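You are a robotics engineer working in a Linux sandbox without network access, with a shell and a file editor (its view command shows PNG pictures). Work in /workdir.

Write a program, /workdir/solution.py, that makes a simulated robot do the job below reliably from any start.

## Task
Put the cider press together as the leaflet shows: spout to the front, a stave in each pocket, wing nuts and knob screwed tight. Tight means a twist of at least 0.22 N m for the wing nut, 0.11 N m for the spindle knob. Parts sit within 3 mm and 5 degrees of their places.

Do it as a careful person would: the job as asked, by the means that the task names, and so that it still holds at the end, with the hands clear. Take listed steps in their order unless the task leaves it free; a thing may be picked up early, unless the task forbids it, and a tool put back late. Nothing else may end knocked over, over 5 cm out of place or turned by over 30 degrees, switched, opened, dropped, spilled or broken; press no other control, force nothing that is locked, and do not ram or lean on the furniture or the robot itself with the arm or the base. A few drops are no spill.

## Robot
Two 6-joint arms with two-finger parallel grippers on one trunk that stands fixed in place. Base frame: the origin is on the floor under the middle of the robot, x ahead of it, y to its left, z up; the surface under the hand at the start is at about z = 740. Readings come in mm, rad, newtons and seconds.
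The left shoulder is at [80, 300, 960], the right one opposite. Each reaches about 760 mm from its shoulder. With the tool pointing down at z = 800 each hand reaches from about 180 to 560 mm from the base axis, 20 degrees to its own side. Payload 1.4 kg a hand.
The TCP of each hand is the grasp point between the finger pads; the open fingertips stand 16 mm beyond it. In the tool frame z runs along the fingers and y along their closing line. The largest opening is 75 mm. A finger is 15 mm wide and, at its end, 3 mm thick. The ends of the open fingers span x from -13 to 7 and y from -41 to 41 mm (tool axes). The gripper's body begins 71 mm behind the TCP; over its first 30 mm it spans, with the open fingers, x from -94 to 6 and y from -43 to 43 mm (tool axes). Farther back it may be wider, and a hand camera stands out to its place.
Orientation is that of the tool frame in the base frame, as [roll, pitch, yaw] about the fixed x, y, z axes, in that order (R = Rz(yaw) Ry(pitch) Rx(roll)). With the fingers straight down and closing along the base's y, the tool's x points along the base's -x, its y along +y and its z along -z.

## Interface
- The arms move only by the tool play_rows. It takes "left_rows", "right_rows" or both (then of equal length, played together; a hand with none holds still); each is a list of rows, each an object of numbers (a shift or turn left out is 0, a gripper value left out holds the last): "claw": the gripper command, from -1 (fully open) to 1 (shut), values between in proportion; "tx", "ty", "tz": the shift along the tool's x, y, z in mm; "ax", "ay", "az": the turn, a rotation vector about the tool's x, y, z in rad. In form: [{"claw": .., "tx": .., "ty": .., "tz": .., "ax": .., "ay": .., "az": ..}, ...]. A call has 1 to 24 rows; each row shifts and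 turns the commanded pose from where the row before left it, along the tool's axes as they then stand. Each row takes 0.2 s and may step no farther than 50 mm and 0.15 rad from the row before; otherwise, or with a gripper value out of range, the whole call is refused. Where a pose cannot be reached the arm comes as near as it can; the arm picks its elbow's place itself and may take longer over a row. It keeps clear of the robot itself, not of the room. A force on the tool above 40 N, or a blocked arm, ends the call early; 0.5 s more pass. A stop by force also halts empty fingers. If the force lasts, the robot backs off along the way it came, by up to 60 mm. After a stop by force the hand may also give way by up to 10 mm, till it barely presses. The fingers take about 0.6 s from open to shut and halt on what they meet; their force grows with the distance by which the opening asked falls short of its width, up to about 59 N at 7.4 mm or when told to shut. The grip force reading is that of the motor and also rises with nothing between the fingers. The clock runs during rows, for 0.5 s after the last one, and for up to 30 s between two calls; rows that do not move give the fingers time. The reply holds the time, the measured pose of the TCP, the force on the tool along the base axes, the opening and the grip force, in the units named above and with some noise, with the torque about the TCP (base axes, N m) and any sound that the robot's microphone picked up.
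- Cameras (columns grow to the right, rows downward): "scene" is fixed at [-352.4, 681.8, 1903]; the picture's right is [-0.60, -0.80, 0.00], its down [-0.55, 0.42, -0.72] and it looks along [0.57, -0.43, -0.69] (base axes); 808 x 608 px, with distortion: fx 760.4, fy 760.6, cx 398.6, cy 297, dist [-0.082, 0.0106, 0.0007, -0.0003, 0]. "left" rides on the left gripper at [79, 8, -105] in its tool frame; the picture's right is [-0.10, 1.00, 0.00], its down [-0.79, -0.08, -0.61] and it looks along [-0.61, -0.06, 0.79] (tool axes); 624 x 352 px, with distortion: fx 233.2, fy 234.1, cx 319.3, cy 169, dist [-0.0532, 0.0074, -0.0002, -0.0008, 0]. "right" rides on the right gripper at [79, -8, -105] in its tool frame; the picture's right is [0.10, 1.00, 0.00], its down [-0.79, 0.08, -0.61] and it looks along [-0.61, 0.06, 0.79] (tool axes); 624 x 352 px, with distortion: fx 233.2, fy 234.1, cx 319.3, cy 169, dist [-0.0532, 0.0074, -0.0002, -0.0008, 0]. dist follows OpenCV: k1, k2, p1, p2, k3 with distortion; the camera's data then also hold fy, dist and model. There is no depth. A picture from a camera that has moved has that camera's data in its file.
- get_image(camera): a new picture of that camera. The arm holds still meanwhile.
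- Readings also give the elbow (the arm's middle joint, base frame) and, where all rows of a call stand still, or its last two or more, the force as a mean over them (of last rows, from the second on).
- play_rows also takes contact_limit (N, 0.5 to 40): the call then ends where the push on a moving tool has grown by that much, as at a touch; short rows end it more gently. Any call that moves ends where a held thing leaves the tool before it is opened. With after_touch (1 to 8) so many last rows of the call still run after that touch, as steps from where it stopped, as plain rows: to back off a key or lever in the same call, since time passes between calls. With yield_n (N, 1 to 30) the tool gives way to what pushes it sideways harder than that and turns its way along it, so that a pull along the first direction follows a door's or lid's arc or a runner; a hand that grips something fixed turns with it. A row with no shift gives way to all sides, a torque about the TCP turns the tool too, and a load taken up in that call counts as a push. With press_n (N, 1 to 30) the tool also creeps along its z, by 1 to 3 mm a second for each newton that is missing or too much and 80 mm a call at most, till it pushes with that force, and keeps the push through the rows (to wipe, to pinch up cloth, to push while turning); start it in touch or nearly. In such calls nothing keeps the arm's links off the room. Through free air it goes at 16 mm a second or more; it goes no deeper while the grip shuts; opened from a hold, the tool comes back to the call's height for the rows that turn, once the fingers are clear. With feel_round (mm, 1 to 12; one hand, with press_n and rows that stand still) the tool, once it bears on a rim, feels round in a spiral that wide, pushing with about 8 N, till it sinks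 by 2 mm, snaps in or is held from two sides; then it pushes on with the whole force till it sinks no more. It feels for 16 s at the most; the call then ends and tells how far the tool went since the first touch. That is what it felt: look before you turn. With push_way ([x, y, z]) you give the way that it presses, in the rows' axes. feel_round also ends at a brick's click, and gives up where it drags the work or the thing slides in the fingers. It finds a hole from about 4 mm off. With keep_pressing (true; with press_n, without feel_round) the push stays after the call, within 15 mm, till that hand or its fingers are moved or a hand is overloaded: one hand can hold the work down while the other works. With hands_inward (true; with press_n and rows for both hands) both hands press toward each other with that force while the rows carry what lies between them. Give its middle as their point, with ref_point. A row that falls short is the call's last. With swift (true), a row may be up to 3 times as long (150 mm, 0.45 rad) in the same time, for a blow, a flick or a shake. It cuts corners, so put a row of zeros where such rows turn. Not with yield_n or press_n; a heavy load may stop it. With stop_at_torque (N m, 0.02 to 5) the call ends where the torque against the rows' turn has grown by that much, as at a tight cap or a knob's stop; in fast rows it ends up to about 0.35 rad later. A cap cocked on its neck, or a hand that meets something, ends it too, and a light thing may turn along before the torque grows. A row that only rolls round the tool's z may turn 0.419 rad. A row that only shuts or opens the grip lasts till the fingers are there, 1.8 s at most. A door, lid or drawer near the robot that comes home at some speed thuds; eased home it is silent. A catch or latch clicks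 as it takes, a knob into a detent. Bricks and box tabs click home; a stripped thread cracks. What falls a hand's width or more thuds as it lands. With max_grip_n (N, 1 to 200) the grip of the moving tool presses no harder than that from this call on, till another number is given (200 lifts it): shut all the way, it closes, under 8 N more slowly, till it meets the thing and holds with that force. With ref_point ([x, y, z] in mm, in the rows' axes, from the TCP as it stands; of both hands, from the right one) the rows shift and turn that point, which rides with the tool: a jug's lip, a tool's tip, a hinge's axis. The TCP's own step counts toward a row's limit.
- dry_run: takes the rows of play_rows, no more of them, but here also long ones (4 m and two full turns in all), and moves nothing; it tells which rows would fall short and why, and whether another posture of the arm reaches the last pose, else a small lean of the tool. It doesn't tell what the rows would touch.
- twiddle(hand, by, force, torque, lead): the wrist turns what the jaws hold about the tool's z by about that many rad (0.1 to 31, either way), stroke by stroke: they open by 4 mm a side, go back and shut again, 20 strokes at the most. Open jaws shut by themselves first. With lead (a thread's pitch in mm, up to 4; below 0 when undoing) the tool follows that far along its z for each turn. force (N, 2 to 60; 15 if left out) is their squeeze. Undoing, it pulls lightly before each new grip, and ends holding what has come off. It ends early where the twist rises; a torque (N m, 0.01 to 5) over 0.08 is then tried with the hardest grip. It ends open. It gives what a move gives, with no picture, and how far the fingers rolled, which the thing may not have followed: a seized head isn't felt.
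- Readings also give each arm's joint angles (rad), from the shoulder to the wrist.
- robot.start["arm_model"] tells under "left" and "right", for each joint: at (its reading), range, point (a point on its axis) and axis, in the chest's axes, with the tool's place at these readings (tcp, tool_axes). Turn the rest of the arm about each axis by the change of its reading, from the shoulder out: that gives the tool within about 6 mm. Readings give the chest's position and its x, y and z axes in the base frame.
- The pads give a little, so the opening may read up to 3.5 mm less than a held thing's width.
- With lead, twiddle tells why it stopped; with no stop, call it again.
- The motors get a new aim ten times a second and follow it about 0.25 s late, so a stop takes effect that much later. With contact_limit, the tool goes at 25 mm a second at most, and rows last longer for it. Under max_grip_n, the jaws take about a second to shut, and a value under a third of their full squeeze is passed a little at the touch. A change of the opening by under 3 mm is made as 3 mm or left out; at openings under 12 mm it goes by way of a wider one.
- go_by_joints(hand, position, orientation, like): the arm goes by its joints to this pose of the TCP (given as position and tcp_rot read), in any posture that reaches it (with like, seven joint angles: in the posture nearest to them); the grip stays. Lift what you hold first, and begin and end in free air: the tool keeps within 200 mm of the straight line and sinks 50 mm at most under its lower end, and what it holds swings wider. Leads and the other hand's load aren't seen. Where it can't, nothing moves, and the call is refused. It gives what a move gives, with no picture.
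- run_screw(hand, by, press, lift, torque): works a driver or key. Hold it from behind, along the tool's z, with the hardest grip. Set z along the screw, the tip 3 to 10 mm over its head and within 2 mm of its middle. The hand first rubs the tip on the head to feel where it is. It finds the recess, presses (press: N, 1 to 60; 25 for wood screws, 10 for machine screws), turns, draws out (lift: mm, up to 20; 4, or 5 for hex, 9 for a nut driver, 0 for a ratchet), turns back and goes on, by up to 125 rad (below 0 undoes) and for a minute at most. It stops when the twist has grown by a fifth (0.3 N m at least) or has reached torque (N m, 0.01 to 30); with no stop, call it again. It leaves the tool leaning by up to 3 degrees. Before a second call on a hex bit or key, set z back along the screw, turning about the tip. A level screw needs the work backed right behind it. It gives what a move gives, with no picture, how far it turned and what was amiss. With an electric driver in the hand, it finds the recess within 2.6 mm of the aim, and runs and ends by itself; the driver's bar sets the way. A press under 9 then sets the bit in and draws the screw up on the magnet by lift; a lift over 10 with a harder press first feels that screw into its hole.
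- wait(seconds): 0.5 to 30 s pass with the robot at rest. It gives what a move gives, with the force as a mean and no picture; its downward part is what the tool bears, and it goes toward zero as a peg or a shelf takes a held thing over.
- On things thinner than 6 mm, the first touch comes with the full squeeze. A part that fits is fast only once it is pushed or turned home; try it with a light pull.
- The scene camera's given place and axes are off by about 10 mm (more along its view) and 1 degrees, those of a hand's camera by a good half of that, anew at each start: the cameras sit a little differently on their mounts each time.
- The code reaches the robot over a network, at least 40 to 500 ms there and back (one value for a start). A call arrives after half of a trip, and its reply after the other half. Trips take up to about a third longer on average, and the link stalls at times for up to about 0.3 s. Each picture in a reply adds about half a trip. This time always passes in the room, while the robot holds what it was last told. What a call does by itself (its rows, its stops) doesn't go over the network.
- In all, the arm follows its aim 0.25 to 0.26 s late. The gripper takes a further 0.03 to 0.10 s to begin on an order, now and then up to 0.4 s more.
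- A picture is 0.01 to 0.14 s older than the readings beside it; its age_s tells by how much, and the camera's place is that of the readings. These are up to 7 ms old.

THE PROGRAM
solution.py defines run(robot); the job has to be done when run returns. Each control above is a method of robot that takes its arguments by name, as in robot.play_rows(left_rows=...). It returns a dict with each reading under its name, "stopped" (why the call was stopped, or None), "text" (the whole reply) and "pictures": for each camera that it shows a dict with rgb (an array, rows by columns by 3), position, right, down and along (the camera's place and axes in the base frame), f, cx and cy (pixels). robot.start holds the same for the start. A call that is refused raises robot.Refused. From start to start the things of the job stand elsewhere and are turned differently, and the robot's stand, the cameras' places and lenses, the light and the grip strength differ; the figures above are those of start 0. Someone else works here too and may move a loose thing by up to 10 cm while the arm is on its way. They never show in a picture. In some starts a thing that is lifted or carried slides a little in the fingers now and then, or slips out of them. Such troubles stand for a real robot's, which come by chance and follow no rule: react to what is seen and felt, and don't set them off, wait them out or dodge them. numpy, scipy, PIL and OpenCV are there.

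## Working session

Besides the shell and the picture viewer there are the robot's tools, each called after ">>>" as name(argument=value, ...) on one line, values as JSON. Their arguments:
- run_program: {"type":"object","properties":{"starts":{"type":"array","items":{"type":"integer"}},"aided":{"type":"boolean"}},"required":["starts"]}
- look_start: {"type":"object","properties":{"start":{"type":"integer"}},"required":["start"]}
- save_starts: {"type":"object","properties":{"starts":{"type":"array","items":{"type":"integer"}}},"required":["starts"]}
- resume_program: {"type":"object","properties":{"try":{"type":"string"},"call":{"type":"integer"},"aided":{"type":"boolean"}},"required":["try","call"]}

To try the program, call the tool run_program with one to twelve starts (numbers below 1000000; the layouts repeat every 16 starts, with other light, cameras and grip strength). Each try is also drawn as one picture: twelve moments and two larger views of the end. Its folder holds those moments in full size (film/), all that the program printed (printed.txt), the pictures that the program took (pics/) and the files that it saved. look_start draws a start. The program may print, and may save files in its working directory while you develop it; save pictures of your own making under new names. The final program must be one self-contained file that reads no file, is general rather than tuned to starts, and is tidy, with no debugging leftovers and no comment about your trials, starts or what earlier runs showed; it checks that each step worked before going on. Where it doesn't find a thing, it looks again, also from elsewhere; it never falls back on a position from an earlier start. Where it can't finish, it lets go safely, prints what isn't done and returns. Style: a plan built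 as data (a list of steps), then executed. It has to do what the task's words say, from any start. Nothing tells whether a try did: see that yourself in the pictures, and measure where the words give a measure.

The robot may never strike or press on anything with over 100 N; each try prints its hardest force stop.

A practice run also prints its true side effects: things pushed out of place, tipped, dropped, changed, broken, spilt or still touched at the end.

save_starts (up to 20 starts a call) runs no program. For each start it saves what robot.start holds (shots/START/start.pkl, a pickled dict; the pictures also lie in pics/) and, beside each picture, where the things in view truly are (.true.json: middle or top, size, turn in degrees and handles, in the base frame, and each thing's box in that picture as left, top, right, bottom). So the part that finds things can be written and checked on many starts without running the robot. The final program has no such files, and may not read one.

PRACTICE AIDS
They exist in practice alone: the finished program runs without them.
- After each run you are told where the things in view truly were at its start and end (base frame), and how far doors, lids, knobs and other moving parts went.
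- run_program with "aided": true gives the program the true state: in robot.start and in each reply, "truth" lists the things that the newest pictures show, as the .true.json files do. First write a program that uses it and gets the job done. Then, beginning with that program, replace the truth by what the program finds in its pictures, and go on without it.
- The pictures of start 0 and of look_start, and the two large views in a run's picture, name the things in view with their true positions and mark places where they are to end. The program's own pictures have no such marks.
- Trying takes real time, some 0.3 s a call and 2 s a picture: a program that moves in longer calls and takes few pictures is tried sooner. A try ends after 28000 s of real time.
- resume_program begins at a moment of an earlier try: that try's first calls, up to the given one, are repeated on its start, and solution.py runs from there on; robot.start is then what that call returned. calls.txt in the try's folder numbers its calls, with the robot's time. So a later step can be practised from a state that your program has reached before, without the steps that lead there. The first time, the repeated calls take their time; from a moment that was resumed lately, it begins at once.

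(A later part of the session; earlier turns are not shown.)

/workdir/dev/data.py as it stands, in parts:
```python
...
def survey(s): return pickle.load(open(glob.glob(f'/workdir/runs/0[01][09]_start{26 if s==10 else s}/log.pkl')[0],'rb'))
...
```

```bash
cd /workdir; cat src/i_grips.py src/j_plan.py src/k_paths.py src/m_steps.py
```

```text
# ---------------------------------------------------------------- grips and room

# The tool's pose in a thing's frame, the thing's width there, the opening before and after, and a rating.
Grip = collections.namedtuple("Grip", "pose width opening cost")
PAD = np.array([-2.0, 0.0, 8.0])
ALONG, ACROSS, ALL_ROUND = (0, PI), (PI / 2, -PI / 2), degrees(0, 345, 15)
FAR = 40.0


def pinches(point, headings, width, spare, cost=0.0, tilts=(-20, 75), back=0.0, poses=(np.eye(4),), askew=(0,)):
    """Grips with the pads on a point, or that far back from it, at every tilt about the closing line.

    Askew ones meet the thing's faces at an angle, which gives some more reach.
    """
    return [Grip(pose @ stand(*point, heading) @ turn(0, lean * DEG) @ tool_pose((0, 0, 0), 0, tilt)
                 @ shift(*-PAD - back * UP), width, width + spare + abs(lean) / 4,
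                 cost + min(abs(tilt - 0.3), 1) + (6 + abs(lean) / 4 if lean else 0))
            for pose in poses for heading in headings for lean in askew for tilt in degrees(*tilts, 10 if lean else 5)]


def hand_points(opening):
    """Points on the fingers and the gripper's body, for one opening or many, and the room each point needs."""
    fingers, body = finger_points(0.0), GRIPPER_BODY.cloud(13)
    points = np.r_[fingers, body]
    apart = np.r_[np.sign(np.arange(len(fingers)) // 2 % 2 - 0.5), np.zeros(len(body))][:, None] * (0, 0.5, 0)
    return points + np.asarray(opening)[..., None, None] * apart, np.interp(points[:, 2], (-62, -10), (5, 0.5))


@functools.lru_cache(None)
def grips_on(kind):
    """Every way to hold a kind of thing that keeps the rest of the hand off it."""
    rim, half = turn(2, ALL_ROUND), turn(2, np.array(ALONG))
    grips = {
        "pan": lambda: pinches((78.5, 0, 15), ACROSS, 3, 11, 0, (-20, 55), poses=turn(2, degrees(0, 350, 10))),
        "stave": lambda: [
            *pinches((0, 0, 87), ACROSS, 10, 12), *pinches((0, 0, 88), ALONG, 32, 9, 1),
            *pinches((0, 0, 93), ACROSS, 10, 8, 2, back=3), *pinches((0, 0, 94), ALONG, 32, 6, 3, back=3),
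            *pinches((0, 7, 93), ACROSS, 10, 8, 2.5, back=3, poses=half)],
        "hoop": lambda: [*pinches((60.2, 0, 17), ACROSS, 13.7, 9, 0, (0, 55), poses=rim),
                         *pinches((60.2, 0, 15), [PI / 2], 13.7, 9, 0, (20, 50), poses=rim, askew=(12, 24)),
                         *pinches((60.2, 0, 15), [-PI / 2], 13.7, 9, 0, (20, 50), poses=rim, askew=(-12, -24))],
        "plate": lambda: [*pinches((0, 0, 88), ALL_ROUND, 29.6, 14, 0, (0, 70)),
                          *pinches((0, 0, 93), degrees(0, 352.5, 7.5), 29.6, 14, 3, (70, 80), 3)],
        "yoke": lambda: [
            *(grip for y in (0, 35, 65, 90) for grip in pinches((0, y, 33), ACROSS, 33.6, 14, (y / 30) ** 2,
                                                                poses=half[:1 + (y > 0)])),
            *pinches((0, 0, 55), degrees(30, 330, 60), 26.8, 12, 1.5, (10, 75)),
            *pinches((0, 0, 89), ALONG, 9.6, 14, 4, (10, 110)), *pinches((0, 0, 7), ALONG, 14.4, 14, 6, (-150, -90)),
            *pinches((0, 0, 7), ALONG, 14.4, 14, 6, (90, 150)),
            *pinches((0, 0, 0), ALONG, 25.5, 14, 3, (-20, 60), poses=[
                shift(4 * side, y, 31) @ turn(1, side * PI / 2) @ turn(2, PI / 2) for side in (-1, 1) for y in (-32, 32)])],
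        "washer": lambda: pinches((0, 0, 1), ALL_ROUND, 25, 9, 0, (0, 70), 4),
        "nut": lambda: [*pinches((0, 0, 12), ALONG, 18.8, 10), *pinches((0, 0, 17), ACROSS, 45, 12, 1.5, (-110, 110), 3.5)],
        "wheel": lambda: [*pinches((30, 0, 7), ALONG, 7, 11, 0, (0, 65), 4, rim[::6]),
                          *pinches((48, 0, 7), ACROSS, 11.5, 11, 1, (0, 65), 4, rim),
                          *pinches((48, 0, 7), [PI / 2], 11.5, 11, 0, (20, 50), 4, rim, (12, 24)),
                          *pinches((48, 0, 7), [-PI / 2], 11.5, 11, 0, (20, 50), 4, rim, (-12, -24))],
        "knob": lambda: pinches((0, 0, 12), ALL_ROUND, 26, 12, 0, (0, 70))}[kind]()
    kept = []
    for grip in grips:
        (shut, _), (wide, need) = hand_points(grip.width), hand_points(grip.opening)
        stem = LIMBS[5].cloud(13) - WRIST_TO_TCP
        if min((SHAPES[kind].distances(apply(grip.pose, points)) - room).min()
               for points, room in ((shut, -3.5), (wide, need), (stem, 6))) > 0:
            kept.append(grip)
    return kept


def way_out(tools):
    """The direction in which open fingers leave a thing: backward and up, square to the closing line."""
    closing = tools[..., :3, 1]
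    return unit(UP - closing * closing[..., 2:] - tools[..., :3, 2])


class Room:
    """What one arm has to keep clear of: the furniture, the things, the robot itself."""

    def __init__(self, belief, hand, without=(), other_arm=True, more=()):
        self.belief, self.hand = belief, hand
        (front, back), (right, left) = belief.table
        furniture = [((front - 25, back), (right, left + 25), (TABLE - 100, TABLE)),
                     ((back, back + 200), (right, left), (TABLE, 2000)), ((0, back), (right - 200, right), (TABLE, 2000))]
        items = [(boxes("table", ranges), np.eye(4)) for ranges in furniture] + [(TRUNK, np.eye(4)), *more]
        items += [(shape_of(name), belief.pose(name)) for name in belief.things()
                  if name not in without and belief.parent[name] != hand]
        if other_arm:
            items += arm_shapes(belief.arm(OTHER[hand])[0], belief.opening[OTHER[hand]])
        self.items = []
        for shape, pose in items:
            corners = apply(pose, shape.points)
            self.items.append((shape, inv(pose), corners.min(0) - FAR, corners.max(0) + FAR))

    def distances(self, points):
        """How far each point is from everything, up to FAR."""
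        flat = points.reshape(-1, 3)
        out, (x, y, z) = np.full(len(flat), FAR), np.ascontiguousarray(flat.T)
        for shape, back, low, high in self.items:
            near = np.flatnonzero((z < high[2]) & (y > low[1]) & (y < high[1]) & (x > low[0]) & (x < high[0])
                                  & (z > low[2]))
            if len(near):
                out[near] = np.minimum(out[near], shape.distances(apply(back, flat[near])))
        return out.reshape(points.shape[:-1])

    def clearance(self, tools, opening, held=None):
        """The room left round the arm, and round the points of a held thing, with the tool at each pose."""
        frames = self.belief.links_at(self.hand, self.belief.joints_to_read(self.hand, tools))
        points, need = hand_points(opening)
        parts = [(apply(tools, points), need), (apply(tools, LIMBS[5].cloud(13) - WRIST_TO_TCP), 4),
                 (apply(frames[3], LIMBS[3].cloud(22)), 10), (apply(frames[2], LIMBS[2].cloud(28)), 12)]
        if held is not None:
            parts.append((apply(tools, held), 2))
        return np.min([(self.distances(points) - need).min(-1) for points, need in parts], 0)


def arm_shapes(frames, opening):
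    return [(gripper_shape(round(opening), 2.0), frames[-1])] + [(shape, frames[link]) for link, shape in LIMBS.items()]
# ---------------------------------------------------------------- planning transfers

# Where a thing is let go: on what, its pose there, the height from which it comes straight down to that pose,
# how far it then still falls, how far it must be turnable in the grip, a rating, and whether that is its seat.
Place = collections.namedtuple("Place", "parent pose rise drop twist cost final", defaults=(0.0, 0.0, 0.0, False))
Transfer = collections.namedtuple("Transfer", "hand grip place cost")
LEAST_ROOM = 0.05
BACK_OFF = 50.0
REGRASP_COST = 9.0
# How things may be set down on the table on their way, besides upright.
LYING = {"nut": shift(0, 5, 9.4) @ turn(0, PI / 2), "yoke": shift(-31, 0, 17) @ turn(1, PI / 2),
         "stave": shift(-50, 0, 5) @ turn(1, PI / 2)}


def table_places(belief, name):
    """Free places on the table where a thing can be set down and taken anew."""
    shape, room = shape_of(name), Room(belief, "left", [name], False)
    (front, back), (right, left) = belief.table
    rests = [np.eye(4)] if kind_of(name) != "stave" else []
    if kind_of(name) in LYING and lean_of(belief.pose(name)) > 0.7:
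        rests.append(LYING[kind_of(name)])
    spots = np.array([(x, y, TABLE) for x in np.arange(front + 60, min(back - 60, 700), 35)
                      for y in np.arange(max(right + 80, -520), min(left - 80, 520), 35)])
    room.items = room.items[4:]
    free = room.distances(spots[:, None] + [(r * math.cos(a), r * math.sin(a), 10) for a in degrees(0, 330, 30)
                                            for r in (0, 0.5 * shape.radius, 0.6 * shape.radius + 30)]).min(1)
    worth = np.where(free > 5, free - 0.1 * np.abs(spots[:, 0] - 380), -np.inf)
    places = []
    for _ in range(12):
        spot = spots[worth.argmax()]
        worth[np.linalg.norm(spots - spot, axis=1) < 110] = -np.inf
        for rest, yaw in itertools.product(rests, degrees(0, 340, 20)):
            pose = stand(*spot, yaw) @ rest
            points = apply(pose, shape.cloud(12))
            clear = room.distances(points).min()
            if clear > 15 and points[:, 0].min() > front + 15:
                far = length(spot - belief.pose(name)[:3, 3])
                places.append(Place(None, pose, 25.0, cost=(FAR - clear) / 12 + far / 400))
    return places


class Transfers:
    """The search for a hand and a grip that take a thing to one of its places, by way of others if need be."""

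    def __init__(self, belief, name, goals, rise, more=(), barred=(), held=None):
        self.belief, self.name, self.goals, self.held = belief, name, list(goals), held
        self.grips = list(grips_on(kind_of(name)))
        self.rooms = [Room(belief, hand, [name], False, more) for hand in HANDS]
        self.places, self.barred = [Place(None, belief.pose(name), rise)], barred

    def stations(self, places, grips):
        """The tool's poses at places with grips (arrays that broadcast): shut on the thing, and open."""
        rise, twist = (np.array([getattr(p, field) for p in places.flat]).reshape(places.shape)
                       for field in ("rise", "twist"))
        poses = np.array([(self.belief.pose(p.parent) @ p.pose) for p in places.flat]).reshape(places.shape + (4, 4))
        tools = poses @ grips
        shut = [tools, moved(tools, rise[..., None] * UP), moved(tools, rise[..., None] * UP / 2)]
        if twist.any():
            tools = poses @ turn(2, -twist) @ grips
            shut.append(tools)
        return poses, shut, [moved(tools, far * way_out(tools)) for far in (BACK_OFF, 0, 10, 25)]

    def rough_costs(self, places):
        """The cost of each hand and grip at each place, from reach alone."""
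        grips, costs = np.array([g.pose for g in self.grips]), []
        for place in places:
            _, shut, wide = self.stations(as_array([place]), grips)
            tools = np.array(shut[:2] + shut[3:] + wide[:1])
            camera = apply(shut[0], np.array([(98.0, 0, -90)]))[:, 0]
            low = (camera[:, 2] < TABLE) & (camera[:, 0] > self.belief.table[0, 0])
            room = np.array([joint_room(self.belief.joints_to_read(hand, tools)).min(0) for hand in HANDS])
            costs.append(np.where((room > LEAST_ROOM) & ~low, 4 * np.maximum(1 - room / 0.3, 0) ** 2 + place.cost
                                  + [g.cost / 2 + 0.05 for g in self.grips], np.inf).ravel())
        return np.array(costs).reshape(len(places), 2 * len(grips))

    def clearances(self, rows, columns):
        """The room that a hand and grip (by column) have at a place (by row), coming and going."""
        out = np.zeros(len(rows))
        for side, room in enumerate(self.rooms):
            own = np.flatnonzero(columns // len(self.grips) == side)
            if len(own):
                grips = [self.grips[k % len(self.grips)] for k in columns[own]]
                poses, shut, wide = self.stations(as_array(self.places)[rows[own]], np.array([g.pose for g in grips]))
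                width, opening = np.array([(g.width, g.opening) for g in grips]).T
                points, need = hand_points(opening)
                near = apply(np.linalg.inv(poses) @ np.array(wide[2:]), points)
                past = shape_of(self.name).distances(near.reshape(-1, 3)).reshape(near.shape[:-1]) - need
                out[own] = np.min([room.clearance(np.array(shut), width).min(0), 3 * past.min((0, 2)),
                                   room.clearance(np.array(wide), opening).min(0)], 0)
        return out

    def search(self, vias=()):
        """The first transfer of the cheapest chain, or None.  Room is checked only where a chain would need it."""
        holder = self.belief.parent[self.name]
        if holder in HANDS:
            self.grips = self.grips * bool(vias) + [self.held._replace(pose=inv(self.belief.local[self.name]))]
        self.places = self.places[:1] + self.goals + list(vias)
        costs, rows = self.rough_costs(self.places), np.arange(len(self.places))
        costs[1 + len(self.goals):] += REGRASP_COST / 2
        checked, goals = np.isinf(costs), (rows > 0) & (rows <= len(self.goals))
        if holder in HANDS:
            costs[0], checked[0] = np.inf, True
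            costs[0, (HANDS.index(holder) + 1) * len(self.grips) - 1] = 0.1
        for hand, pose in self.barred:
            gaps = np.array([gap(pose, grip.pose) for grip in self.grips])
            costs[0].reshape(2, -1)[HANDS.index(hand), (gaps < (12, 0.15)).all(1)] += 5
        for attempt in range(150):
            weights = costs + 0.1 * attempt * ~checked
            (come, come_grips), (go, go_grips) = chain_costs(weights, rows == 0), chain_costs(weights, goals)
            if np.isinf(go[0]):
                return None
            chain, row = [], 0
            while not goals[row]:
                column = (weights[row] + go_grips).argmin()
                chain += [(row, column), ((weights[:, column] + go).argmin(), column)]
                row = chain[-1][0]
            if all(checked[entry] for entry in chain):
                side, k = divmod(chain[0][1], len(self.grips))
                return Transfer(HANDS[side], self.grips[k], self.places[chain[1][0]], go[0])
            through = weights + np.minimum(come[:, None] + go_grips, go[:, None] + come_grips)
            through[checked] = np.inf
            picks = {entry for entry in chain if not checked[entry]}
            for part in (rows[:1], rows[goals], rows[1 + len(self.goals):]):
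                flat = through[part].ravel()
                near = np.flatnonzero(flat < go[0] + 3)
                picks |= {(part[k // costs.shape[1]], k % costs.shape[1]) for k in near[np.argsort(flat[near])[:40]]}
            entries = tuple(np.array(list(picks)).T)
            clear = np.maximum(self.clearances(*entries), 1e-9)
            costs[entries] += np.where(clear > 1e-9, 4 / (1 + clear) + 1.5 * np.maximum(1 - clear / 10, 0), np.inf)
            checked[entries] = True
        return None


def chain_costs(weights, ends):
    """The cheapest chain of places (rows) and grips (columns) from each place and each grip to one of the ends."""
    places = np.where(ends, 0.0, np.inf)
    for _ in range(4):
        grips = (weights + places[:, None]).min(0)
        places = np.minimum(places, (weights + grips).min(1))
    return places, grips


def as_array(items):
    out = np.empty(len(items), object)
    for k, item in enumerate(items):
        out[k] = item
    return out
# ---------------------------------------------------------------- planning paths and views

REST = {hand: np.array([12 * SIDE[hand], -22, 100, 70, 0, 0]) * DEG for hand in HANDS}
PATH_ROOM = 18.0


def held_points(belief, hand):
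    held = [apply(belief.local[name], shape_of(name).cloud(10)) for name in belief.children(hand)]
    return held[0] if held else None


def joint_line(hand, start, end, step):
    """Joint angles from one posture to another, so close that no piece of the hand moves farther than the step."""
    ends = apply(links(hand, np.linspace(start, end, 7))[-1], np.array([(0, 0, 60.0), (150, 0, -100), (-150, 0, -100)]))
    count = np.linalg.norm(np.diff(ends, axis=0), axis=2).max() * 6 / step
    return np.linspace(start, end, max(math.ceil(count), 1) + 1)


def find_path(belief, hand, goal, opening, other_arm=True):
    """Postures (as read) through which the arm gets to a goal posture with room to spare, or None."""
    room, held, start = Room(belief, hand, (), other_arm), held_points(belief, hand), belief.joints[hand]

    def tools_at(joints):
        return belief.links_at(hand, joints)[-1] @ belief.local[hand]

    ends = tools_at(np.array([start, goal]))
    tight = room.clearance(ends, opening, held)
    if tight[1] < -1.5:
        return None

    def free(joints):
        tools = tools_at(joints)
        away = np.linalg.norm(tools[:, None, :3, 3] - ends[:, :3, 3], axis=2)
        need = np.minimum((np.minimum(tight, 6) - 2 + 0.12 * away).min(1), PATH_ROOM)
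        return room.clearance(tools, opening, held) > need

    nodes = [REST[hand]]
    for joints, tool in zip((start, goal), ends):
        near = [moved(tool, far * way) for far in (45, 100, 170) for way in (UP, way_out(tool), -tool[:3, 2])]
        near = belief.joints_to_read(hand, np.array(near)) + joints - belief.joints_to_read(hand, tool)
        tucked = [np.r_[q[0], REST[hand][1:4] * part + q[1:4] * (1 - part), q[4:]]
                  for q in (joints, near[3]) for part in (0.35, 0.7, 1)]
        nodes += [*near, *tucked]
    random = np.random.default_rng(0)
    for extra in (0, 60):
        pool = np.array(nodes)
        pool = np.r_[pool, pool[random.integers(len(pool), size=extra)] + random.normal(0, 0.25, (extra, 6))]
        pool = pool[joint_room(pool) > 0.02]
        pool = np.r_[[start, goal], pool[free(pool)]]
        lengths = np.linalg.norm((pool[:, None] - pool) * (1, 1, 0.8, 0.5, 0.4, 0.25), axis=2) + 0.05
        good = set()
        for _ in range(150):
            far, before = dijkstra(lengths, False, 0, True)
            if np.isinf(far[1]):
                break
            chain = [1]
            while chain[-1]:
                chain.append(before[chain[-1]])
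            for a, b in zip(chain, chain[1:]):
                if (a, b) not in good and not free(joint_line(hand, pool[a], pool[b], 14)).all():
                    lengths[a, b] = lengths[b, a] = np.inf
                    break
                good.add((a, b))
            else:
                return pool[chain[::-1]]
    return None


def view_worth(camera, points, blockers, unlike):
    """How well a camera sees the points: from near, from the side, and not as another camera does."""
    seen = apply(inv(camera), points)
    shown = (np.abs(seen[:, :2]) < seen[:, 2:] * (1.1, 0.65)).all(1)
    for shape, pose in blockers:
        back = inv(pose)
        shown[shown] = ~shape.hides(apply(back, camera[:3, 3]), apply(back, points[shown]))
    sight = points.mean(0) - camera[:3, 3]
    askew = 1.0 if unlike is None else 0.35 + length(np.cross(unit(sight * (1, 1, 0)), unit(unlike * (1, 1, 0))))
    return shown.mean() * 200 / length(sight) * askew * (0.6 + length(unit(sight)[:2]))


def find_views(belief, hand, points, unlike=None, keep_off=()):
    """Postures from which a hand's camera sees some points, the best first; None stands for staying put."""
    middle, mount = points.mean(0), belief.local[hand + " camera"]
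    room = Room(belief, hand, (), True, keep_off)
    tools = []
    for heading, tilt, far, aside in itertools.product(degrees(-120, 120, 20), degrees(-30, 75, 15), (190, 250, 330),
                                                       (-0.5, 0, 0.5)):
        tool = tool_pose((0, 0, 0), heading, tilt)
        tools.append(moved(tool, middle - apply(tool @ mount, far * unit(np.array([aside, -0.33, 1])))))
    tools = np.array(tools)
    tools = tools[joint_room(belief.joints_to_read(hand, tools)) > 0.1]
    hopes = np.array([view_worth(tool @ mount, middle[None], (), unlike) for tool in tools])
    tools = tools[np.argsort(-hopes * np.random.default_rng(0).uniform(0.6, 1, len(hopes)))[:260]]
    tools = np.r_[[belief.pose(hand)], tools]
    clear = room.clearance(tools, FULL_OPENING) > PATH_ROOM + 4
    blockers = [(shape_of(name), belief.pose(name)) for name in belief.things()
                if length(belief.pose(name)[:3, 3] - middle) < shape_of(name).radius + 200]
    blockers += arm_shapes(belief.arm(OTHER[hand])[0], belief.opening[OTHER[hand]])
    rated = []
    for k in np.flatnonzero(clear)[:45]:
        worth = view_worth(tools[k] @ mount, points, blockers + [(gripper_shape(round(FULL_OPENING), 2.0), tools[k])], unlike)
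        rated.append((worth * (1 if k else 1.25), belief.joints_to_read(hand, tools[k]) if k else None))
    return [joints for worth, joints in sorted(rated, key=lambda item: -item[0]) if worth > 0]
# ---------------------------------------------------------------- the plan

# A step puts a thing on another: the seats it may take, the yaws it may have there, how far above its seat it first
# meets what it goes onto or into, how far above the seat it may be let go, and the twist it must take (N m).
Step = collections.namedtuple("Step", "name on seats yaws entry drops torque", defaults=((0,), 0.0))
YOKE_SEAT = 157.6
POCKETS = [turn(2, angle) @ shift(56, 0, 3.2) for angle in POCKET_ANGLES]
POSTS = [shift(0, side * POST_Y, YOKE_SEAT + 43.6) for side in (1, -1)]

PLAN = [
    Step("pan", "base", [shift(z=BASE_TOP)], [0], 179.2),
    *(Step("stave", "pan", POCKETS, ALONG, 17.8, (0, 4, 8)) for _ in POCKETS),
    Step("hoop", "pan", [shift(z=85.8)], ALL_ROUND, 17.4, (8, 11)),
    Step("plate", "pan", [shift(z=21)], ALL_ROUND, 85.2),
    Step("yoke", "base", [shift(z=YOKE_SEAT)], ALONG, 40),
    *(Step("washer", "base", POSTS, ALL_ROUND, 14.5, (5, 7)) for _ in POSTS),
    *(Step("nut", "base", [post @ shift(z=1.9) for post in POSTS], ALL_ROUND, 12.6, (9,), 0.22) for _ in POSTS),
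    Step("wheel", "yoke", [shift(z=78.5)], degrees(0, 270, 90), 23.9),
    Step("knob", "yoke", [shift(z=91.5)], ALL_ROUND, 10.9, (8,), 0.11)]
HOVER = 9.0


def seat_places(step, seats):
    return [Place(step.on, seat @ stand(0, 0, drop, yaw), step.entry - drop + HOVER, drop, 0.8 * (step.torque > 0),
                  (drop - step.drops[0]) / 4, True) for seat in seats for yaw in step.yaws for drop in step.drops]


def pocket_order(belief, stave, step):
    """The order of the pockets that leaves the fingers the most room beside the staves already standing."""
    count, costs = len(step.seats), {}
    standing = [(shape_of(stave), belief.pose(step.on) @ seat) for seat in step.seats]
    for k, (before, after) in itertools.product(range(count), ((1, 1), (1, 0), (0, 1), (0, 0))):
        costs[k, before, after] = costs.get((k, 1, 1), np.inf)
        if costs[k, before, after] > 4:
            empty = {k, k if before else (k - 1) % count, k if after else (k + 1) % count}
            found = Transfers(belief, stave, seat_places(step, step.seats[k:k + 1]), 28,
                              [item for i, item in enumerate(standing) if i not in empty]).search()
            costs[k, before, after] = found.cost if found else 100
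    # Each flag says that a pocket is filled after the next one round the ring.
    later = min((flags for flags in itertools.product((0, 1), repeat=count) if 0 < sum(flags) < count),
                key=lambda flags: sum(costs[k, 1 - flags[k - 1], flags[k]] ** 2 for k in range(count)))
    order = []
    while len(order) < count:
        ready = [k for k in range(count) if k not in order and (later[k - 1] or (k - 1) % count in order)
                 and (not later[k] or (k + 1) % count in order)]
        order.append(max(ready, key=lambda k: standing[k][1][0, 3]))
    return [step.seats[k] for k in order]
```

```bash
cd /workdir; cat dev/load.py dev/viz.py dev/data.py dev/t10.py dev/t16.py dev/t17.py dev/t18.py dev/t19.py dev/lib0.py; cat solution.py
```

```text
"""Load the src modules into one namespace, as the built solution has them."""
import glob,sys,pickle,os
import numpy as np
np.set_printoptions(precision=2,suppress=True,linewidth=170)
def load(ns,upto='z'):
    for f in sorted(glob.glob((ns.get('SRC') or '/workdir/src')+'/*.py')):
        if os.path.basename(f)[0]<=upto: exec(compile(open(f).read(),f,'exec'),ns)
import sys;sys.path.insert(0,'/workdir/dev')
from zoom import zoom
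from sheet import sheet
def overlay(pic,items,k=2,crop=None,flip=True,gamma=.8,r=6):
    x0,y0,x1,y1=crop or (0,0,*pic.size)
    im=zoom(pic.rgb,x0,y0,x1,y1,k,gamma,0,1.15)
    for px,col in items:
        for j,u in enumerate(px): cv2.circle(im,tuple(np.clip((((u-[x0,y0]+.5)*k-.5)*8).round(),-1e5,1e5).astype(int)),r,col if isinstance(col,tuple) else ((0,255,0) if col[j] else (255,0,255)),-1,cv2.LINE_AA,3)
    return np.ascontiguousarray(im[::-1,::-1]) if flip else im
def draw(shapes,pic,flip=True,k=1,crop=None,robot=False,r=5):
    it=[]
    for n,(S,P) in shapes.items():
        thing=isinstance(n,str) and kind_of(n) in SHAPES
        if thing or robot:
            ct=Contour(pic,S,P,[v for m,v in shapes.items() if m!=n],3 if k<2.5 else 1.5);it.append((ct.pixels(P),(0,255,0) if thing else (255,128,0)))
    return overlay(pic,it,k,crop,flip,r=r)
def why(B,n,goals,rise=20,more=(),top=3):
    T=Transfers(B,n,goals,rise,more);T.places=T.places[:1]+T.goals;C=T.rough_costs(T.places);G=len(T.grips)
    print(n,'grips',G,'reach start',np.isfinite(C[0]).reshape(2,-1).sum(1),'goal',np.isfinite(C[1:]).any(0).reshape(2,-1).sum(1),'both',(np.isfinite(C[0])&np.isfinite(C[1:]).any(0)).reshape(2,-1).sum(1))
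    for lab,rows in (('start',[0]),('goal',range(1,len(C)))):
        e=np.array([(r,c) for r in rows for c in np.flatnonzero(np.isfinite(C[r]))])
        if not len(e):continue
        e=e[np.random.default_rng(0).permutation(len(e))[:900]];cl=np.concatenate([T.clearances(*x.T) for x in np.array_split(e,10) if len(x)])
        tilts=sorted({round(math.degrees(math.acos(min(1,-(B.pose(T.places[r].parent)@T.places[r].pose@T.grips[c%G].pose)[2,2]))))*(1 if c<G else -1) for (r,c),x in zip(e,cl) if x>0})
        print(' ',lab,'ok',(cl>0).sum(),'of',len(cl),'tilts',tilts[:2],tilts[-2:])
        for k in np.argsort(-cl)[:top if not tilts else 1]:
            r,c=e[k];g=T.grips[c%G];room=T.rooms[c//G];poses,shut,wide=T.stations(as_array([T.places[r]]),g.pose[None]);res=[]
            for nm,tools,o in (('shut',shut,g.width),('wide',wide,g.opening)):
                for j,tool in enumerate(tools):
                    pts,need=hand_points(o);pts=np.r_[pts,LIMBS[5].cloud(13)-WRIST_TO_TCP];need=np.r_[need,np.full(len(pts)-len(need),4)];W=apply(tool[0],pts);d=room.distances(W)-need;i=d.argmin();res.append((round(d[i],1),nm,j,pts[i].round().tolist(),(W[i]-B.pose('base')[:3,3]).round().tolist()))
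            print('    %.1f'%cl[k],HANDS[c//G],'w',g.width,'toolz',shut[0][0][:3,2].round(2),'drop',T.places[r].drop,min(res))
import glob,pickle,json
def survey(s): return pickle.load(open(glob.glob(f'/workdir/runs/0[01][09]_start{26 if s==10 else s}/log.pkl')[0],'rb'))
def truth(s): return json.load(open(f'/workdir/shots/{s}/pics/000_scene.true.json'))['things']
import sys,time;sys.path.insert(0,'/workdir/dev')
from load import *;load(globals(),'h');exec(open('/workdir/dev/viz.py').read())
from data import *
cv2.setNumThreads(1)
from t16 import tposes
ims=[];SU=[]
ORDER=('leaflet','pan','wheel','base','rack','plate','hoop','yoke','cradle','rest','nut 1','nut 2','knob')
for s in map(int,sys.argv[1:]):
    L=survey(s);st=L[0]['r'];B=Belief();B.begin(st,st['pictures']['scene']);t=time.time();views=[];out=f'{s}:'
    for h in HANDS:
        v=View(B,h,st['pictures'][h]);out+='' if v.fit_mount(h) else ' NOMOUNT'
    for e in L[1:]:
        B.read(e['r']);v=View(B,e['cam'],e['pic'])
        if e['cam']=='scene':v.find_table()
        v.correct(most=6)
        out+=f" {e['cam'][0].upper()} "+' '.join('%s! %d(%d)'%(n[:4],f.support*100,getattr(f,'surprise',0)) for n,f in v.fits.items() if not f.good)+' |'
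        for n in ORDER:
            if n in B.things():continue
            ok=v.seek(n);b=v.last
            if (ok and b[1]+b[2]<1.2) or (not ok and b is not None and b[1]+b[2]>.8): out+=f" {n[:4]}{'' if ok else '!'} "+('%d/%d'%(b[1]*100,b[2]*100))
        SU+=[(e['cam'],n,f.surprise,f.support,f.seen) for n,f in v.fits.items() if f.seen>8]
        views.append((e['cam'],v.picture,B.shapes(v.camera),v.tint,v.hidden))
    print(out,'%.0fs'%(time.time()-t),'MISSING',[n for n in ORDER if n not in B.things()],flush=True)
    T=tposes(s if s!=10 else 26);print('    err',[(n,(B.pose(n)[:2,3]-T[n][:2,3]).round().tolist()) for n in ('pan','plate','hoop') if n in T and n in B.things()])
    pickle.dump({n:B.pose(n) for n in B.things()},open(f'/tmp/poses{s}.pkl','wb'))
    ims+=[draw(sh,p,c!='scene',1 if c!='scene' else .58,r=4) for c,p,sh,_,_ in views]
sheet(ims[:14],3,'view/a.png',1)

for k in sorted({kind_of(x[1]) for x in SU}):
    a=np.array([x[2:] for x in SU if kind_of(x[1])==k and x[0]!='scene']).reshape(-1,3)
    if len(a):print(k,len(a),np.percentile(a[:,0],[50,90]).round(0),np.percentile(a[:,1],[10,50]),end='; ')
import sys,time;sys.path.insert(0,'/workdir/dev')
from load import *;load(globals(),'h');exec(open('/workdir/dev/viz.py').read())
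from data import *
cv2.setNumThreads(1)
def tposes(s):
    out={}
    for k,t in enumerate(truth(s)):
        c=t['centre'];y=t['yaw']*DEG
        if 'pan' in t['name']:out['pan']=stand(*c[:2],TABLE,y+PI/2)@shift(12)
        if 'hoop' in t['name']:out['hoop']=stand(*c[:2],TABLE)
        if 'plate' in t['name']:out['plate']=stand(*c[:2],TABLE)
        if 'wheel' in t['name']:out['wheel']=stand(*c[:2],TABLE,y)
        if 'stave' in t['name']:out[f'stave {k}']=stand(*c[:2],TABLE+6,y)
    return out
if __name__=='__main__':
  for s in range(16):
    L=survey(s);st=L[0]['r'];p=L[1]['pic'];P=tposes(s if s!=10 else 26);pic=Picture(p)
    S=Shape([(apply(M,a),b,c) for n,M in P.items() for a,b,c in shape_of(n).pieces])
    C=frame(np.c_[p['right'],p['down'],p['along']],p['position']);A=adjoint(C);cov=A@spread((10,10,40),1)@A.T
    f=best_fit(pic,S,inv(C),cov,tries=30000,keep=12);e=six_of(inv(C)@inv(f.pose));print(s,'%.2f'%f.support,e[:3].round(1),(e[3:]/DEG).round(2),p['f'],p['fy'],np.round(p['dist'],3)[:2],round(length(np.array(p['position'])-(500,0,740))))
import sys,time;sys.path.insert(0,'/workdir/dev')
from load import *;load(globals(),'j')
from data import *
ORDER=('leaflet','pan','wheel','base','rack','plate','hoop','yoke','cradle','rest','nut 1','nut 2','knob')
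cv2.setNumThreads(1)
for s in map(int,sys.argv[1:]):
    L=survey(s);st=L[0]['r'];B=Belief();B.begin(st,st['pictures']['scene'])
    for h in HANDS: View(B,h,st['pictures'][h]).fit_mount(h)
    for e in L[1:]+L[1:2]:
        B.read(e['r']);v=View(B,e['cam'],e['pic'])
        v.correct(most=20)
        if e['cam']=='scene':v.find_table()
        for n in ORDER:
            if n not in B.things():v.seek(n)
    print(s,B.table.round().ravel(),B.pose('base')[:2,3].round(),[n for n in ORDER if n not in B.things()],[(n,B.pose(n)[2].round(2)) for n in ('yoke',)],flush=True)
    pickle.dump(B.__dict__,open(f'/workdir/dev/beliefs/{s}.pkl','wb'))
import sys,time;sys.path.insert(0,'/workdir/dev')
from load import *;load(globals(),'m')
cv2.setNumThreads(1)
def belief(s):
    B=Belief();B.__dict__.update(pickle.load(open(f'/workdir/dev/beliefs/{s}.pkl','rb')));return B
def desc(B,n,t):
    T=B.pose(n)@t.grip.pose;P=B.pose(t.place.parent)@t.place.pose@t.grip.pose
    ti=lambda T:round(math.degrees(math.acos(min(1,-T[2,2]))))
    return f"{t.hand[0]}w{t.grip.width:.0f}t{ti(T)}/{ti(P)}c{t.cost:.0f}"+(f"d{t.place.drop}" if t.place.drop and 'stave' in n else '')+('' if t.place.final else '>')
def do(B,n,goals,direct=True):
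    out=''
    for leg in range(5):
        rise=28 if 'stave' in n else 20
        t=Transfers(B,n,goals,rise).search()
        if t is None or t.cost>14: t=Transfers(B,n,goals,rise).search(table_places(B,n)) or t
        if t is None: return out+'FAIL',None
        out+=desc(B,n,t);B.parent[n]=t.place.parent;B.local[n]=t.place.pose@shift(z=-t.place.drop)
        if any(t.place is g for g in goals):return out,t
    return out+'LOOP',None
if __name__=='__main__':
  for s in map(int,sys.argv[1:]):
    B=belief(s);t0=time.time();out=f'{s}:';free={};done=[]
    pan=apply(B.pose('base')@shift(z=30),SHAPES['pan'].cloud())
    if SHAPES['yoke'].distances(apply(inv(B.pose('yoke')),pan)).min()<15:
        out+=' aside '+do(B,'yoke',[p._replace(cost=p.cost+3*abs(p.pose[0,1])+5*lean_of(p.pose)) for p in table_places(B,'yoke')])[0]
    for st in PLAN:
        seats=free.setdefault(st.name,list(st.seats))
        n=sorted([n for n in B.things() if kind_of(n)==st.name and n not in done],key=lambda n:B.pose(n)[0,3])[0]
        use=seats
        if st.name=='stave':
            if len(seats)==9:
                seats[:]=pocket_order(B,n,st)
            use=seats[:1]
        o,t=do(B,n,seat_places(st,use));out+=f' {n[:2] if st.name!="stave" else ""} '+o;done.append(n)
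        if t is None:B.parent[n]=st.on;B.local[n]=use[0]
        seats.pop(int(np.argmin([length(p[:3,3]-B.local[n][:3,3]) for p in seats])))
    print(out,'%.0fs'%(time.time()-t0),flush=True)
import sys;sys.path.insert(0,'/workdir/dev')
from t18 import *;exec(open('/workdir/dev/viz.py').read())
def put(B,n,st,k=0):B.parent[n]=st.on;B.local[n]=st.seats[k]
B=belief(5);why(B,'yoke',seat_places(PLAN[12],PLAN[12].seats));print(len(table_places(B,'yoke')))
B=belief(0);put(B,'pan',PLAN[0])
for k in (0,2):why(B,'stave 1',seat_places(PLAN[1],POCKETS[k:k+1]),28,[(SHAPES['stave'],B.pose('pan')@q) for q in POCKETS if q is not POCKETS[k]])
for k in range(9):put(B,STAVES[k],PLAN[1],k)
why(B,'hoop',seat_places(PLAN[10],PLAN[10].seats))
B=belief(5);put(B,'pan',PLAN[0]);Y=B.local['yoke'];B.forget('yoke')
for k in range(9):put(B,STAVES[k],PLAN[1],k)
put(B,'hoop',PLAN[10]);why(B,'plate',seat_places(PLAN[11],PLAN[11].seats));put(B,'yoke',PLAN[12]);why(B,'wheel',seat_places(PLAN[17],PLAN[17].seats))
import numpy as np, time, pickle
from scipy.spatial.transform import Rotation as Rot
def T(R,p):
    M=np.eye(4);M[:3,:3]=R;M[:3,3]=p;return M
def rz(a): return Rot.from_euler('z',a).as_matrix()
def ry(a): return Rot.from_euler('y',a).as_matrix()
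def rx(a): return Rot.from_euler('x',a).as_matrix()
DOWN=np.diag([-1.,1,-1])
def pose(r,h): return T(Rot.from_euler('xyz',r[h+'_tcp_rot']).as_matrix(),r[h+'_position'])
def rows_to(A,B,step=45,turn=0.14,n=None):
    d=B[:3,3]-A[:3,3]; w=Rot.from_matrix(A[:3,:3].T@B[:3,:3]).as_rotvec()
    n=n or max(1,int(np.ceil(max(np.linalg.norm(d)/step,np.linalg.norm(w)/turn))))
    out=[];R=A[:3,:3]
    for i in range(n):
        t=R.T@d/n
        out.append(dict(tx=t[0],ty=t[1],tz=t[2],ax=w[0]/n,ay=w[1]/n,az=w[2]/n))
        R=R@Rot.from_rotvec(w/n).as_matrix()
    return [{k:float(v) for k,v in o.items()} for o in out]

SIDE={'left':1,'right':-1}
LO=np.array([-2.58,-1.536,0.035,-1.536,-1.536,-2.059]);HI=np.array([2.58,2.059,3.054,1.536,1.536,2.059])
def q_of(r,h):
    a=r[h+'_joint angles'];s=-SIDE[h]
    return np.array([s*a[0],a[1],a[3],a[4],s*(a[5]-np.pi/2),s*a[6]])
def tr(*p): return T(np.eye(3),p)
def fk_all(h,q):
    M=T(rz(q[0]),[60,300*SIDE[h],960]);out=[M]
    M=M@T(ry(q[1]),[20,0,0]);out.append(M)
    M=M@T(ry(q[2]),[0,0,264]);out.append(M)
    M=M@T(ry(q[3]),[-60,0,245]);out.append(M)
    M=M@T(rx(q[4]),[0,0,74.05]);out.append(M)
    M=M@T(rz(q[5]),[0,0,0]);out.append(M)
    out.append(M@tr(44,0,166.3))
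    return out
def fk(h,q): return fk_all(h,q)[-1]
def ik(h,M):
    R=M[:3,:3];W=M[:3,3]-R@[44,0,166.3]-[60,300*SIDE[h],960]
    q1=np.arctan2(W[1],W[0]);A=rz(-q1)@R
    q5=np.arcsin(np.clip(-A[1,2],-1,1));p=np.arctan2(A[0,2],A[2,2]);q6=np.arctan2(A[1,0],A[1,1])
    if p<-0.5:p+=2*np.pi
    u=np.hypot(W[0],W[1])-20-74.05*np.sin(p);v=W[2]-74.05*np.cos(p)
    L=np.hypot(60,245);c=(u*u+v*v-264**2-L*L)/(2*264*L)
    if abs(c)>1:return None
    e=np.arccos(c);q2=np.arctan2(u,v)-np.arctan2(L*np.sin(e),264+L*np.cos(e));q3=e+np.arctan2(60,245)
    return np.array([q1,q2,q3,p-q2-q3,q5,q6])
def margin(h,M):
    q=ik(h,M)
    if q is None:return -9
    return min((q-LO).min(),(HI-q).min(),q[2]-0.3)
def cam_nom(h):
    s=SIDE[h]
    al=np.array([-0.61,-0.06*s,0.79]);ri=np.array([-0.1*s,1,0]);al/=np.linalg.norm(al);ri-=al*(ri@al);ri/=np.linalg.norm(ri)
    return T(np.c_[ri,np.cross(al,ri),al],[79,8*s,-105])
def cam_T(p): 
    R=np.c_[p['right'],p['down'],p['along']];u,_,v=np.linalg.svd(R);return T(u@v,p['position'])
def ray(p,uv):
    import cv2
    K=np.array([[p['f'],0,p['cx']],[0,p['fy'],p['cy']],[0,0,1]])
    n=cv2.undistortPoints(np.array(uv,float).reshape(-1,1,2),K,np.array(p['dist'],float)).reshape(-1,2)
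    return np.c_[n,np.ones(len(n))]
def on_z(p,uv,z,C=None):
    C=cam_T(p) if C is None else C
    d=ray(p,uv)@C[:3,:3].T
    return C[:3,3]+d*((z-C[2,3])/d[:,2])[:,None]

def tool(p,head=0,tilt=0): return T(rz(np.radians(head))@ry(-np.radians(tilt))@DOWN,p)
def row(A,B):
    D=np.linalg.inv(A)@B;w=Rot.from_matrix(D[:3,:3]).as_rotvec()
    return dict(zip(('tx','ty','tz','ax','ay','az'),map(float,np.r_[D[:3,3],w])))
class Bot:
    def __init__(s,robot):
        s.robot=robot;s.r=robot.start;s.cmd={h:pose(s.r,h) for h in SIDE};s.log=[]
    def play(s,h,Ms,**k):
        rows=[];A=s.cmd[h]
        for B in Ms: rows.append(row(A,B));A=B
        for i in range(0,len(rows),24):
            s.r=s.robot.play_rows(**{h+'_rows':rows[i:i+24]},**k)
            if s.r['stopped'] or 'out of reach' in s.r['text']:
                print('STOP',s.r['text']);s.cmd[h]=pose(s.r,h);return False
        s.cmd[h]=A;return True
    def go(s,h,B,**k):
        a,b=ik(h,s.cmd[h]),ik(h,B)
        if margin(h,B)<0: print('unreachable',h,B[:3,3],b);return False
        for n in range(1,200):
            Ms=[fk(h,a+(b-a)*i/n) for i in range(n+1)]
            v=np.array([list(row(Ms[i],Ms[i+1]).values()) for i in range(n)])
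            if np.linalg.norm(v[:,:3],axis=1).max()<45 and np.linalg.norm(v[:,3:],axis=1).max()<0.14:break
        return s.play(h,Ms[1:]+[Ms[-1]],**k)
    def claw(s,h,c,**k):
        s.r=s.robot.play_rows(**{h+'_rows':[dict(claw=c)]},**k)
    def snap(s,cam,tag=''):
        g=s.robot.get_image(camera=cam)
        s.log.append(dict(cam=cam,tag=tag,pic=g['pictures'][cam],r={k:v for k,v in s.r.items() if k not in('pictures',)},cmd=dict(s.cmd),truth=g.get('truth')))
    def save(s): pickle.dump(s.log,open('log.pkl','wb'))
def view_pose(h,target,dist,head,tilt,up=12):
    M=tool([0,0,0],head,tilt);C=M@cam_nom(h)
    d=C[:3,:3]@[0,-np.sin(np.radians(up)),np.cos(np.radians(up))]
    M[:3,3]=np.array(target)-dist*d-C[:3,3];return M
import sys
sys.path.insert(0,'/workdir/dev')
from lib0 import *
def run(robot):
    b=Bot(robot)
    b.log.append(dict(cam='start',r=robot.start))
    def both(qs):
        a={h:ik(h,pose(b.r,h)) for h in SIDE}
        for n in range(1,99):
            Ms={h:[fk(h,a[h]+(qs[h]-a[h])*i/n) for i in range(n+1)] for h in SIDE}
            rows={h+'_rows':[row(A,B) for A,B in zip(M,M[1:]+M[-1:])] for h,M in Ms.items()}
            v=np.array([list(r.values()) for R in rows.values() for r in R])
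            if np.linalg.norm(v[:,:3],axis=1).max()<45 and np.linalg.norm(v[:,3:],axis=1).max()<0.14:break
        b.r=robot.play_rows(**rows)
        if b.r['stopped']:print(b.r['stopped'])
    def at(p,hd,t): return {h:ik(h,tool(np.array(p)*[1,SIDE[h],1],hd*SIDE[h],t)) for h in SIDE}
    up={h:ik(h,pose(b.r,h)) for h in SIDE}
    both({h:np.r_[up[h][0],np.radians([-15,115,65,0,0])] for h in SIDE})
    both({h:np.radians([85*SIDE[h],-15,125,65,0,0]) for h in SIDE});b.snap('scene','parked')
    for p,hd,t in (([330,370,1020],15,15),([340,250,1080],-15,22),([340,150,1010],-35,12)):
        both(at(p,hd,t));b.snap('left','survey');b.snap('right','survey')
    b.save()
```

View /workdir/start0/pics/000_scene.png

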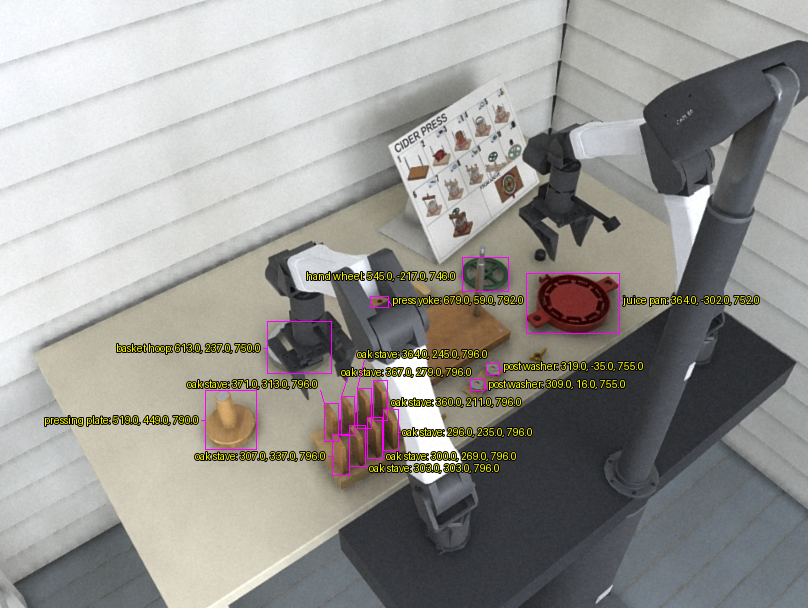

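```bash
cd /workdir; df -h . | tail -1; du -sh runs; cat runs/009_start0/calls.txt | head -20; ls runs/009_start0 runs/009_start0/pics | head -40; cat dev/sheet.py dev/zoom.py; python - <<'E'
import sys;sys.path.insert(0,'dev')
from data import *
L=survey(0)
print({k:v for k,v in L[2]['r'].items()});print({k:v for k,v in L[2]['pic'].items() if k!='rgb'})
E
```

```text
/dev/vda        252G  2.1G   80G   3% /
340M	runs
1 1.7 s play_rows
2 4.9 s play_rows
3 5.2 s get_image
4 8.2 s play_rows
5 8.5 s get_image
6 9.0 s get_image
7 11.0 s play_rows
8 11.4 s get_image
9 11.8 s get_image
10 13.6 s play_rows
11 13.9 s get_image
12 14.4 s get_image
runs/009_start0:
calls.txt
film
film.png
log.pkl
pics
printed.txt
solution.py

runs/009_start0/pics:
000_left.json
000_left.png
000_right.json
000_right.png
000_scene.json
000_scene.png
003_scene.json
003_scene.png
005_left.json
005_left.png
006_right.json
006_right.png
009_left.json
009_left.png
010_right.json
010_right.png
012_left.json
012_left.png
013_right.json
013_right.png
import sys,cv2,numpy as np
def sheet(files,cols,out,scale=1.0,labels=None):
    ims=[cv2.imread(f) if isinstance(f,str) else f for f in files]
    ims=[cv2.resize(i,None,fx=scale,fy=scale,interpolation=cv2.INTER_AREA if scale<1 else cv2.INTER_CUBIC) for i in ims]
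    h=max(i.shape[0] for i in ims);w=max(i.shape[1] for i in ims)
    rows=(len(ims)+cols-1)//cols
    S=np.zeros((rows*h,cols*w,3),np.uint8)
    for k,i in enumerate(ims):
        r,c=divmod(k,cols); S[r*h:r*h+i.shape[0],c*w:c*w+i.shape[1]]=i
        lab=labels[k] if labels else (files[k].split('/')[-1] if isinstance(files[k],str) else str(k))
        cv2.putText(S,lab,(c*w+3,r*h+14),0,0.45,(0,255,255),1)
    cv2.imwrite(out,S)
if __name__=='__main__':
    sheet(sys.argv[4:],int(sys.argv[2]),sys.argv[1],float(sys.argv[3]))
import cv2,numpy as np
def zoom(rgb,x0,y0,x1,y1,k,gamma=1.0,grid=20,gain=1):
    im=rgb[y0:y1,x0:x1,::-1].astype('f4')/255
    im=(np.clip(im*gain,0,1)**gamma*255)
    im=cv2.resize(im,None,fx=k,fy=k,interpolation=cv2.INTER_CUBIC).clip(0,255).astype('u1')
    if grid:
        for x in range((x0//grid+1)*grid,x1,grid):
            u=int((x-x0+.5)*k);cv2.putText(im,str(x),(u-12,10),0,0.35,(0,0,255),1)
            for y in range((y0//grid+1)*grid,y1,grid):
                v=int((y-y0+.5)*k);cv2.circle(im,(u,v),1,(0,0,255),-1)
        for y in range((y0//grid+1)*grid,y1,grid): cv2.putText(im,str(y),(0,int((y-y0+.5)*k)+4),0,0.35,(0,0,255),1)
    return im
{'stopped': None, 'text': "time_s: 8.2\nleft_position: [328.7, 369.1, 1020.0]\nleft_tcp_rot: [-3.136, 0.262, -2.871]\nleft_wrist_force: [-2.3, 0.1, -1.6]\nleft_ft_torque: [0.0, -0.04, -0.01]\nleft_grip_width: 75.0\nleft_grasp_force: 0.1\nleft_joint angles: [-0.255, -0.042, 0.0, 1.695, 1.229, 1.569, 0.014]\nleft_elbow: [69.0, 302.0, 1224.0]\nright_position: [329.0, -367.9, 1020.1]\nright_tcp_rot: [3.133, 0.266, 2.881]\nright_wrist_force: [-1.5, -0.5, -0.7]\nright_ft_torque: [0.05, -0.05, 0.04]\nright_grip_width: 75.0\nright_grasp_force: 0.0\nright_joint angles: [-0.251, -0.045, 0.0, 1.698, 1.223, 1.566, 0.009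]\nright_elbow: [68.0, -301.8, 1223.9]\nleft joints allow a turn about the tool's z of: [2.094, -2.094]\nright joints allow a turn about the tool's z of: [2.094, -2.094]\nchest position: [0.0, -0.1, 960.0]\nchest axes: [[1.0, 0.0, 0.0], [0.0, 1.0, 0.0], [0.0, 0.0, 1.0]]", 'time_s': 8.2, 'left_position': [328.7, 369.1, 1020.0], 'left_tcp_rot': [-3.136, 0.262, -2.871], 'left_wrist_force': [-2.3, 0.1, -1.6], 'left_ft_torque': [0.0, -0.04, -0.01], 'left_grip_width': 75.0, 'left_grasp_force': 0.1, 'left_joint angles': [-0.255, -0.042, 0.0, 1.695, 1.229, 1.569, 0.014], 'left_elbow': [69.0, 302.0, 1224.0], 'right_position': [329.0, -367.9, 1020.1], 'right_tcp_rot': [3.133, 0.266, 2.881], 'right_wrist_force': [-1.5, -0.5, -0.7], 'right_ft_torque': [0.05, -0.05, 0.04], 'right_grip_width': 75.0, 'right_grasp_force': 0.0, 'right_joint angles': [-0.251, -0.045, 0.0, 1.698, 1.223, 1.566, 0.009], 'right_elbow': [68.0, -301.8, 1223.9], "left joints allow a turn about the tool's z of": [2.094, -2.094], "right joints allow a turn about the tool's z of": [2.094, -2.094], 'chest position': [0.0, -0.1, 960.0], 'chest axes': [[1.0, 0.0, 0.0], [0.0, 1.0, 0.0], [0.0, 0.0, 1.0]]}
{'position': array([ 226.6,  350. , 1101.4]), 'right': array([-0.1738,  0.9846,  0.0189]), 'down': array([0.5993, 0.0905, 0.7954]), 'along': array([ 0.7814,  0.1495, -0.6058]), 'f': 233.2, 'cx': 319.3, 'cy': 169.0, 'fy': 234.1, 'dist': array([-0.0532,  0.0074, -0.0002, -0.0008,  0.    ]), 'model': 'radial', 'age_s': 0.036}
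```

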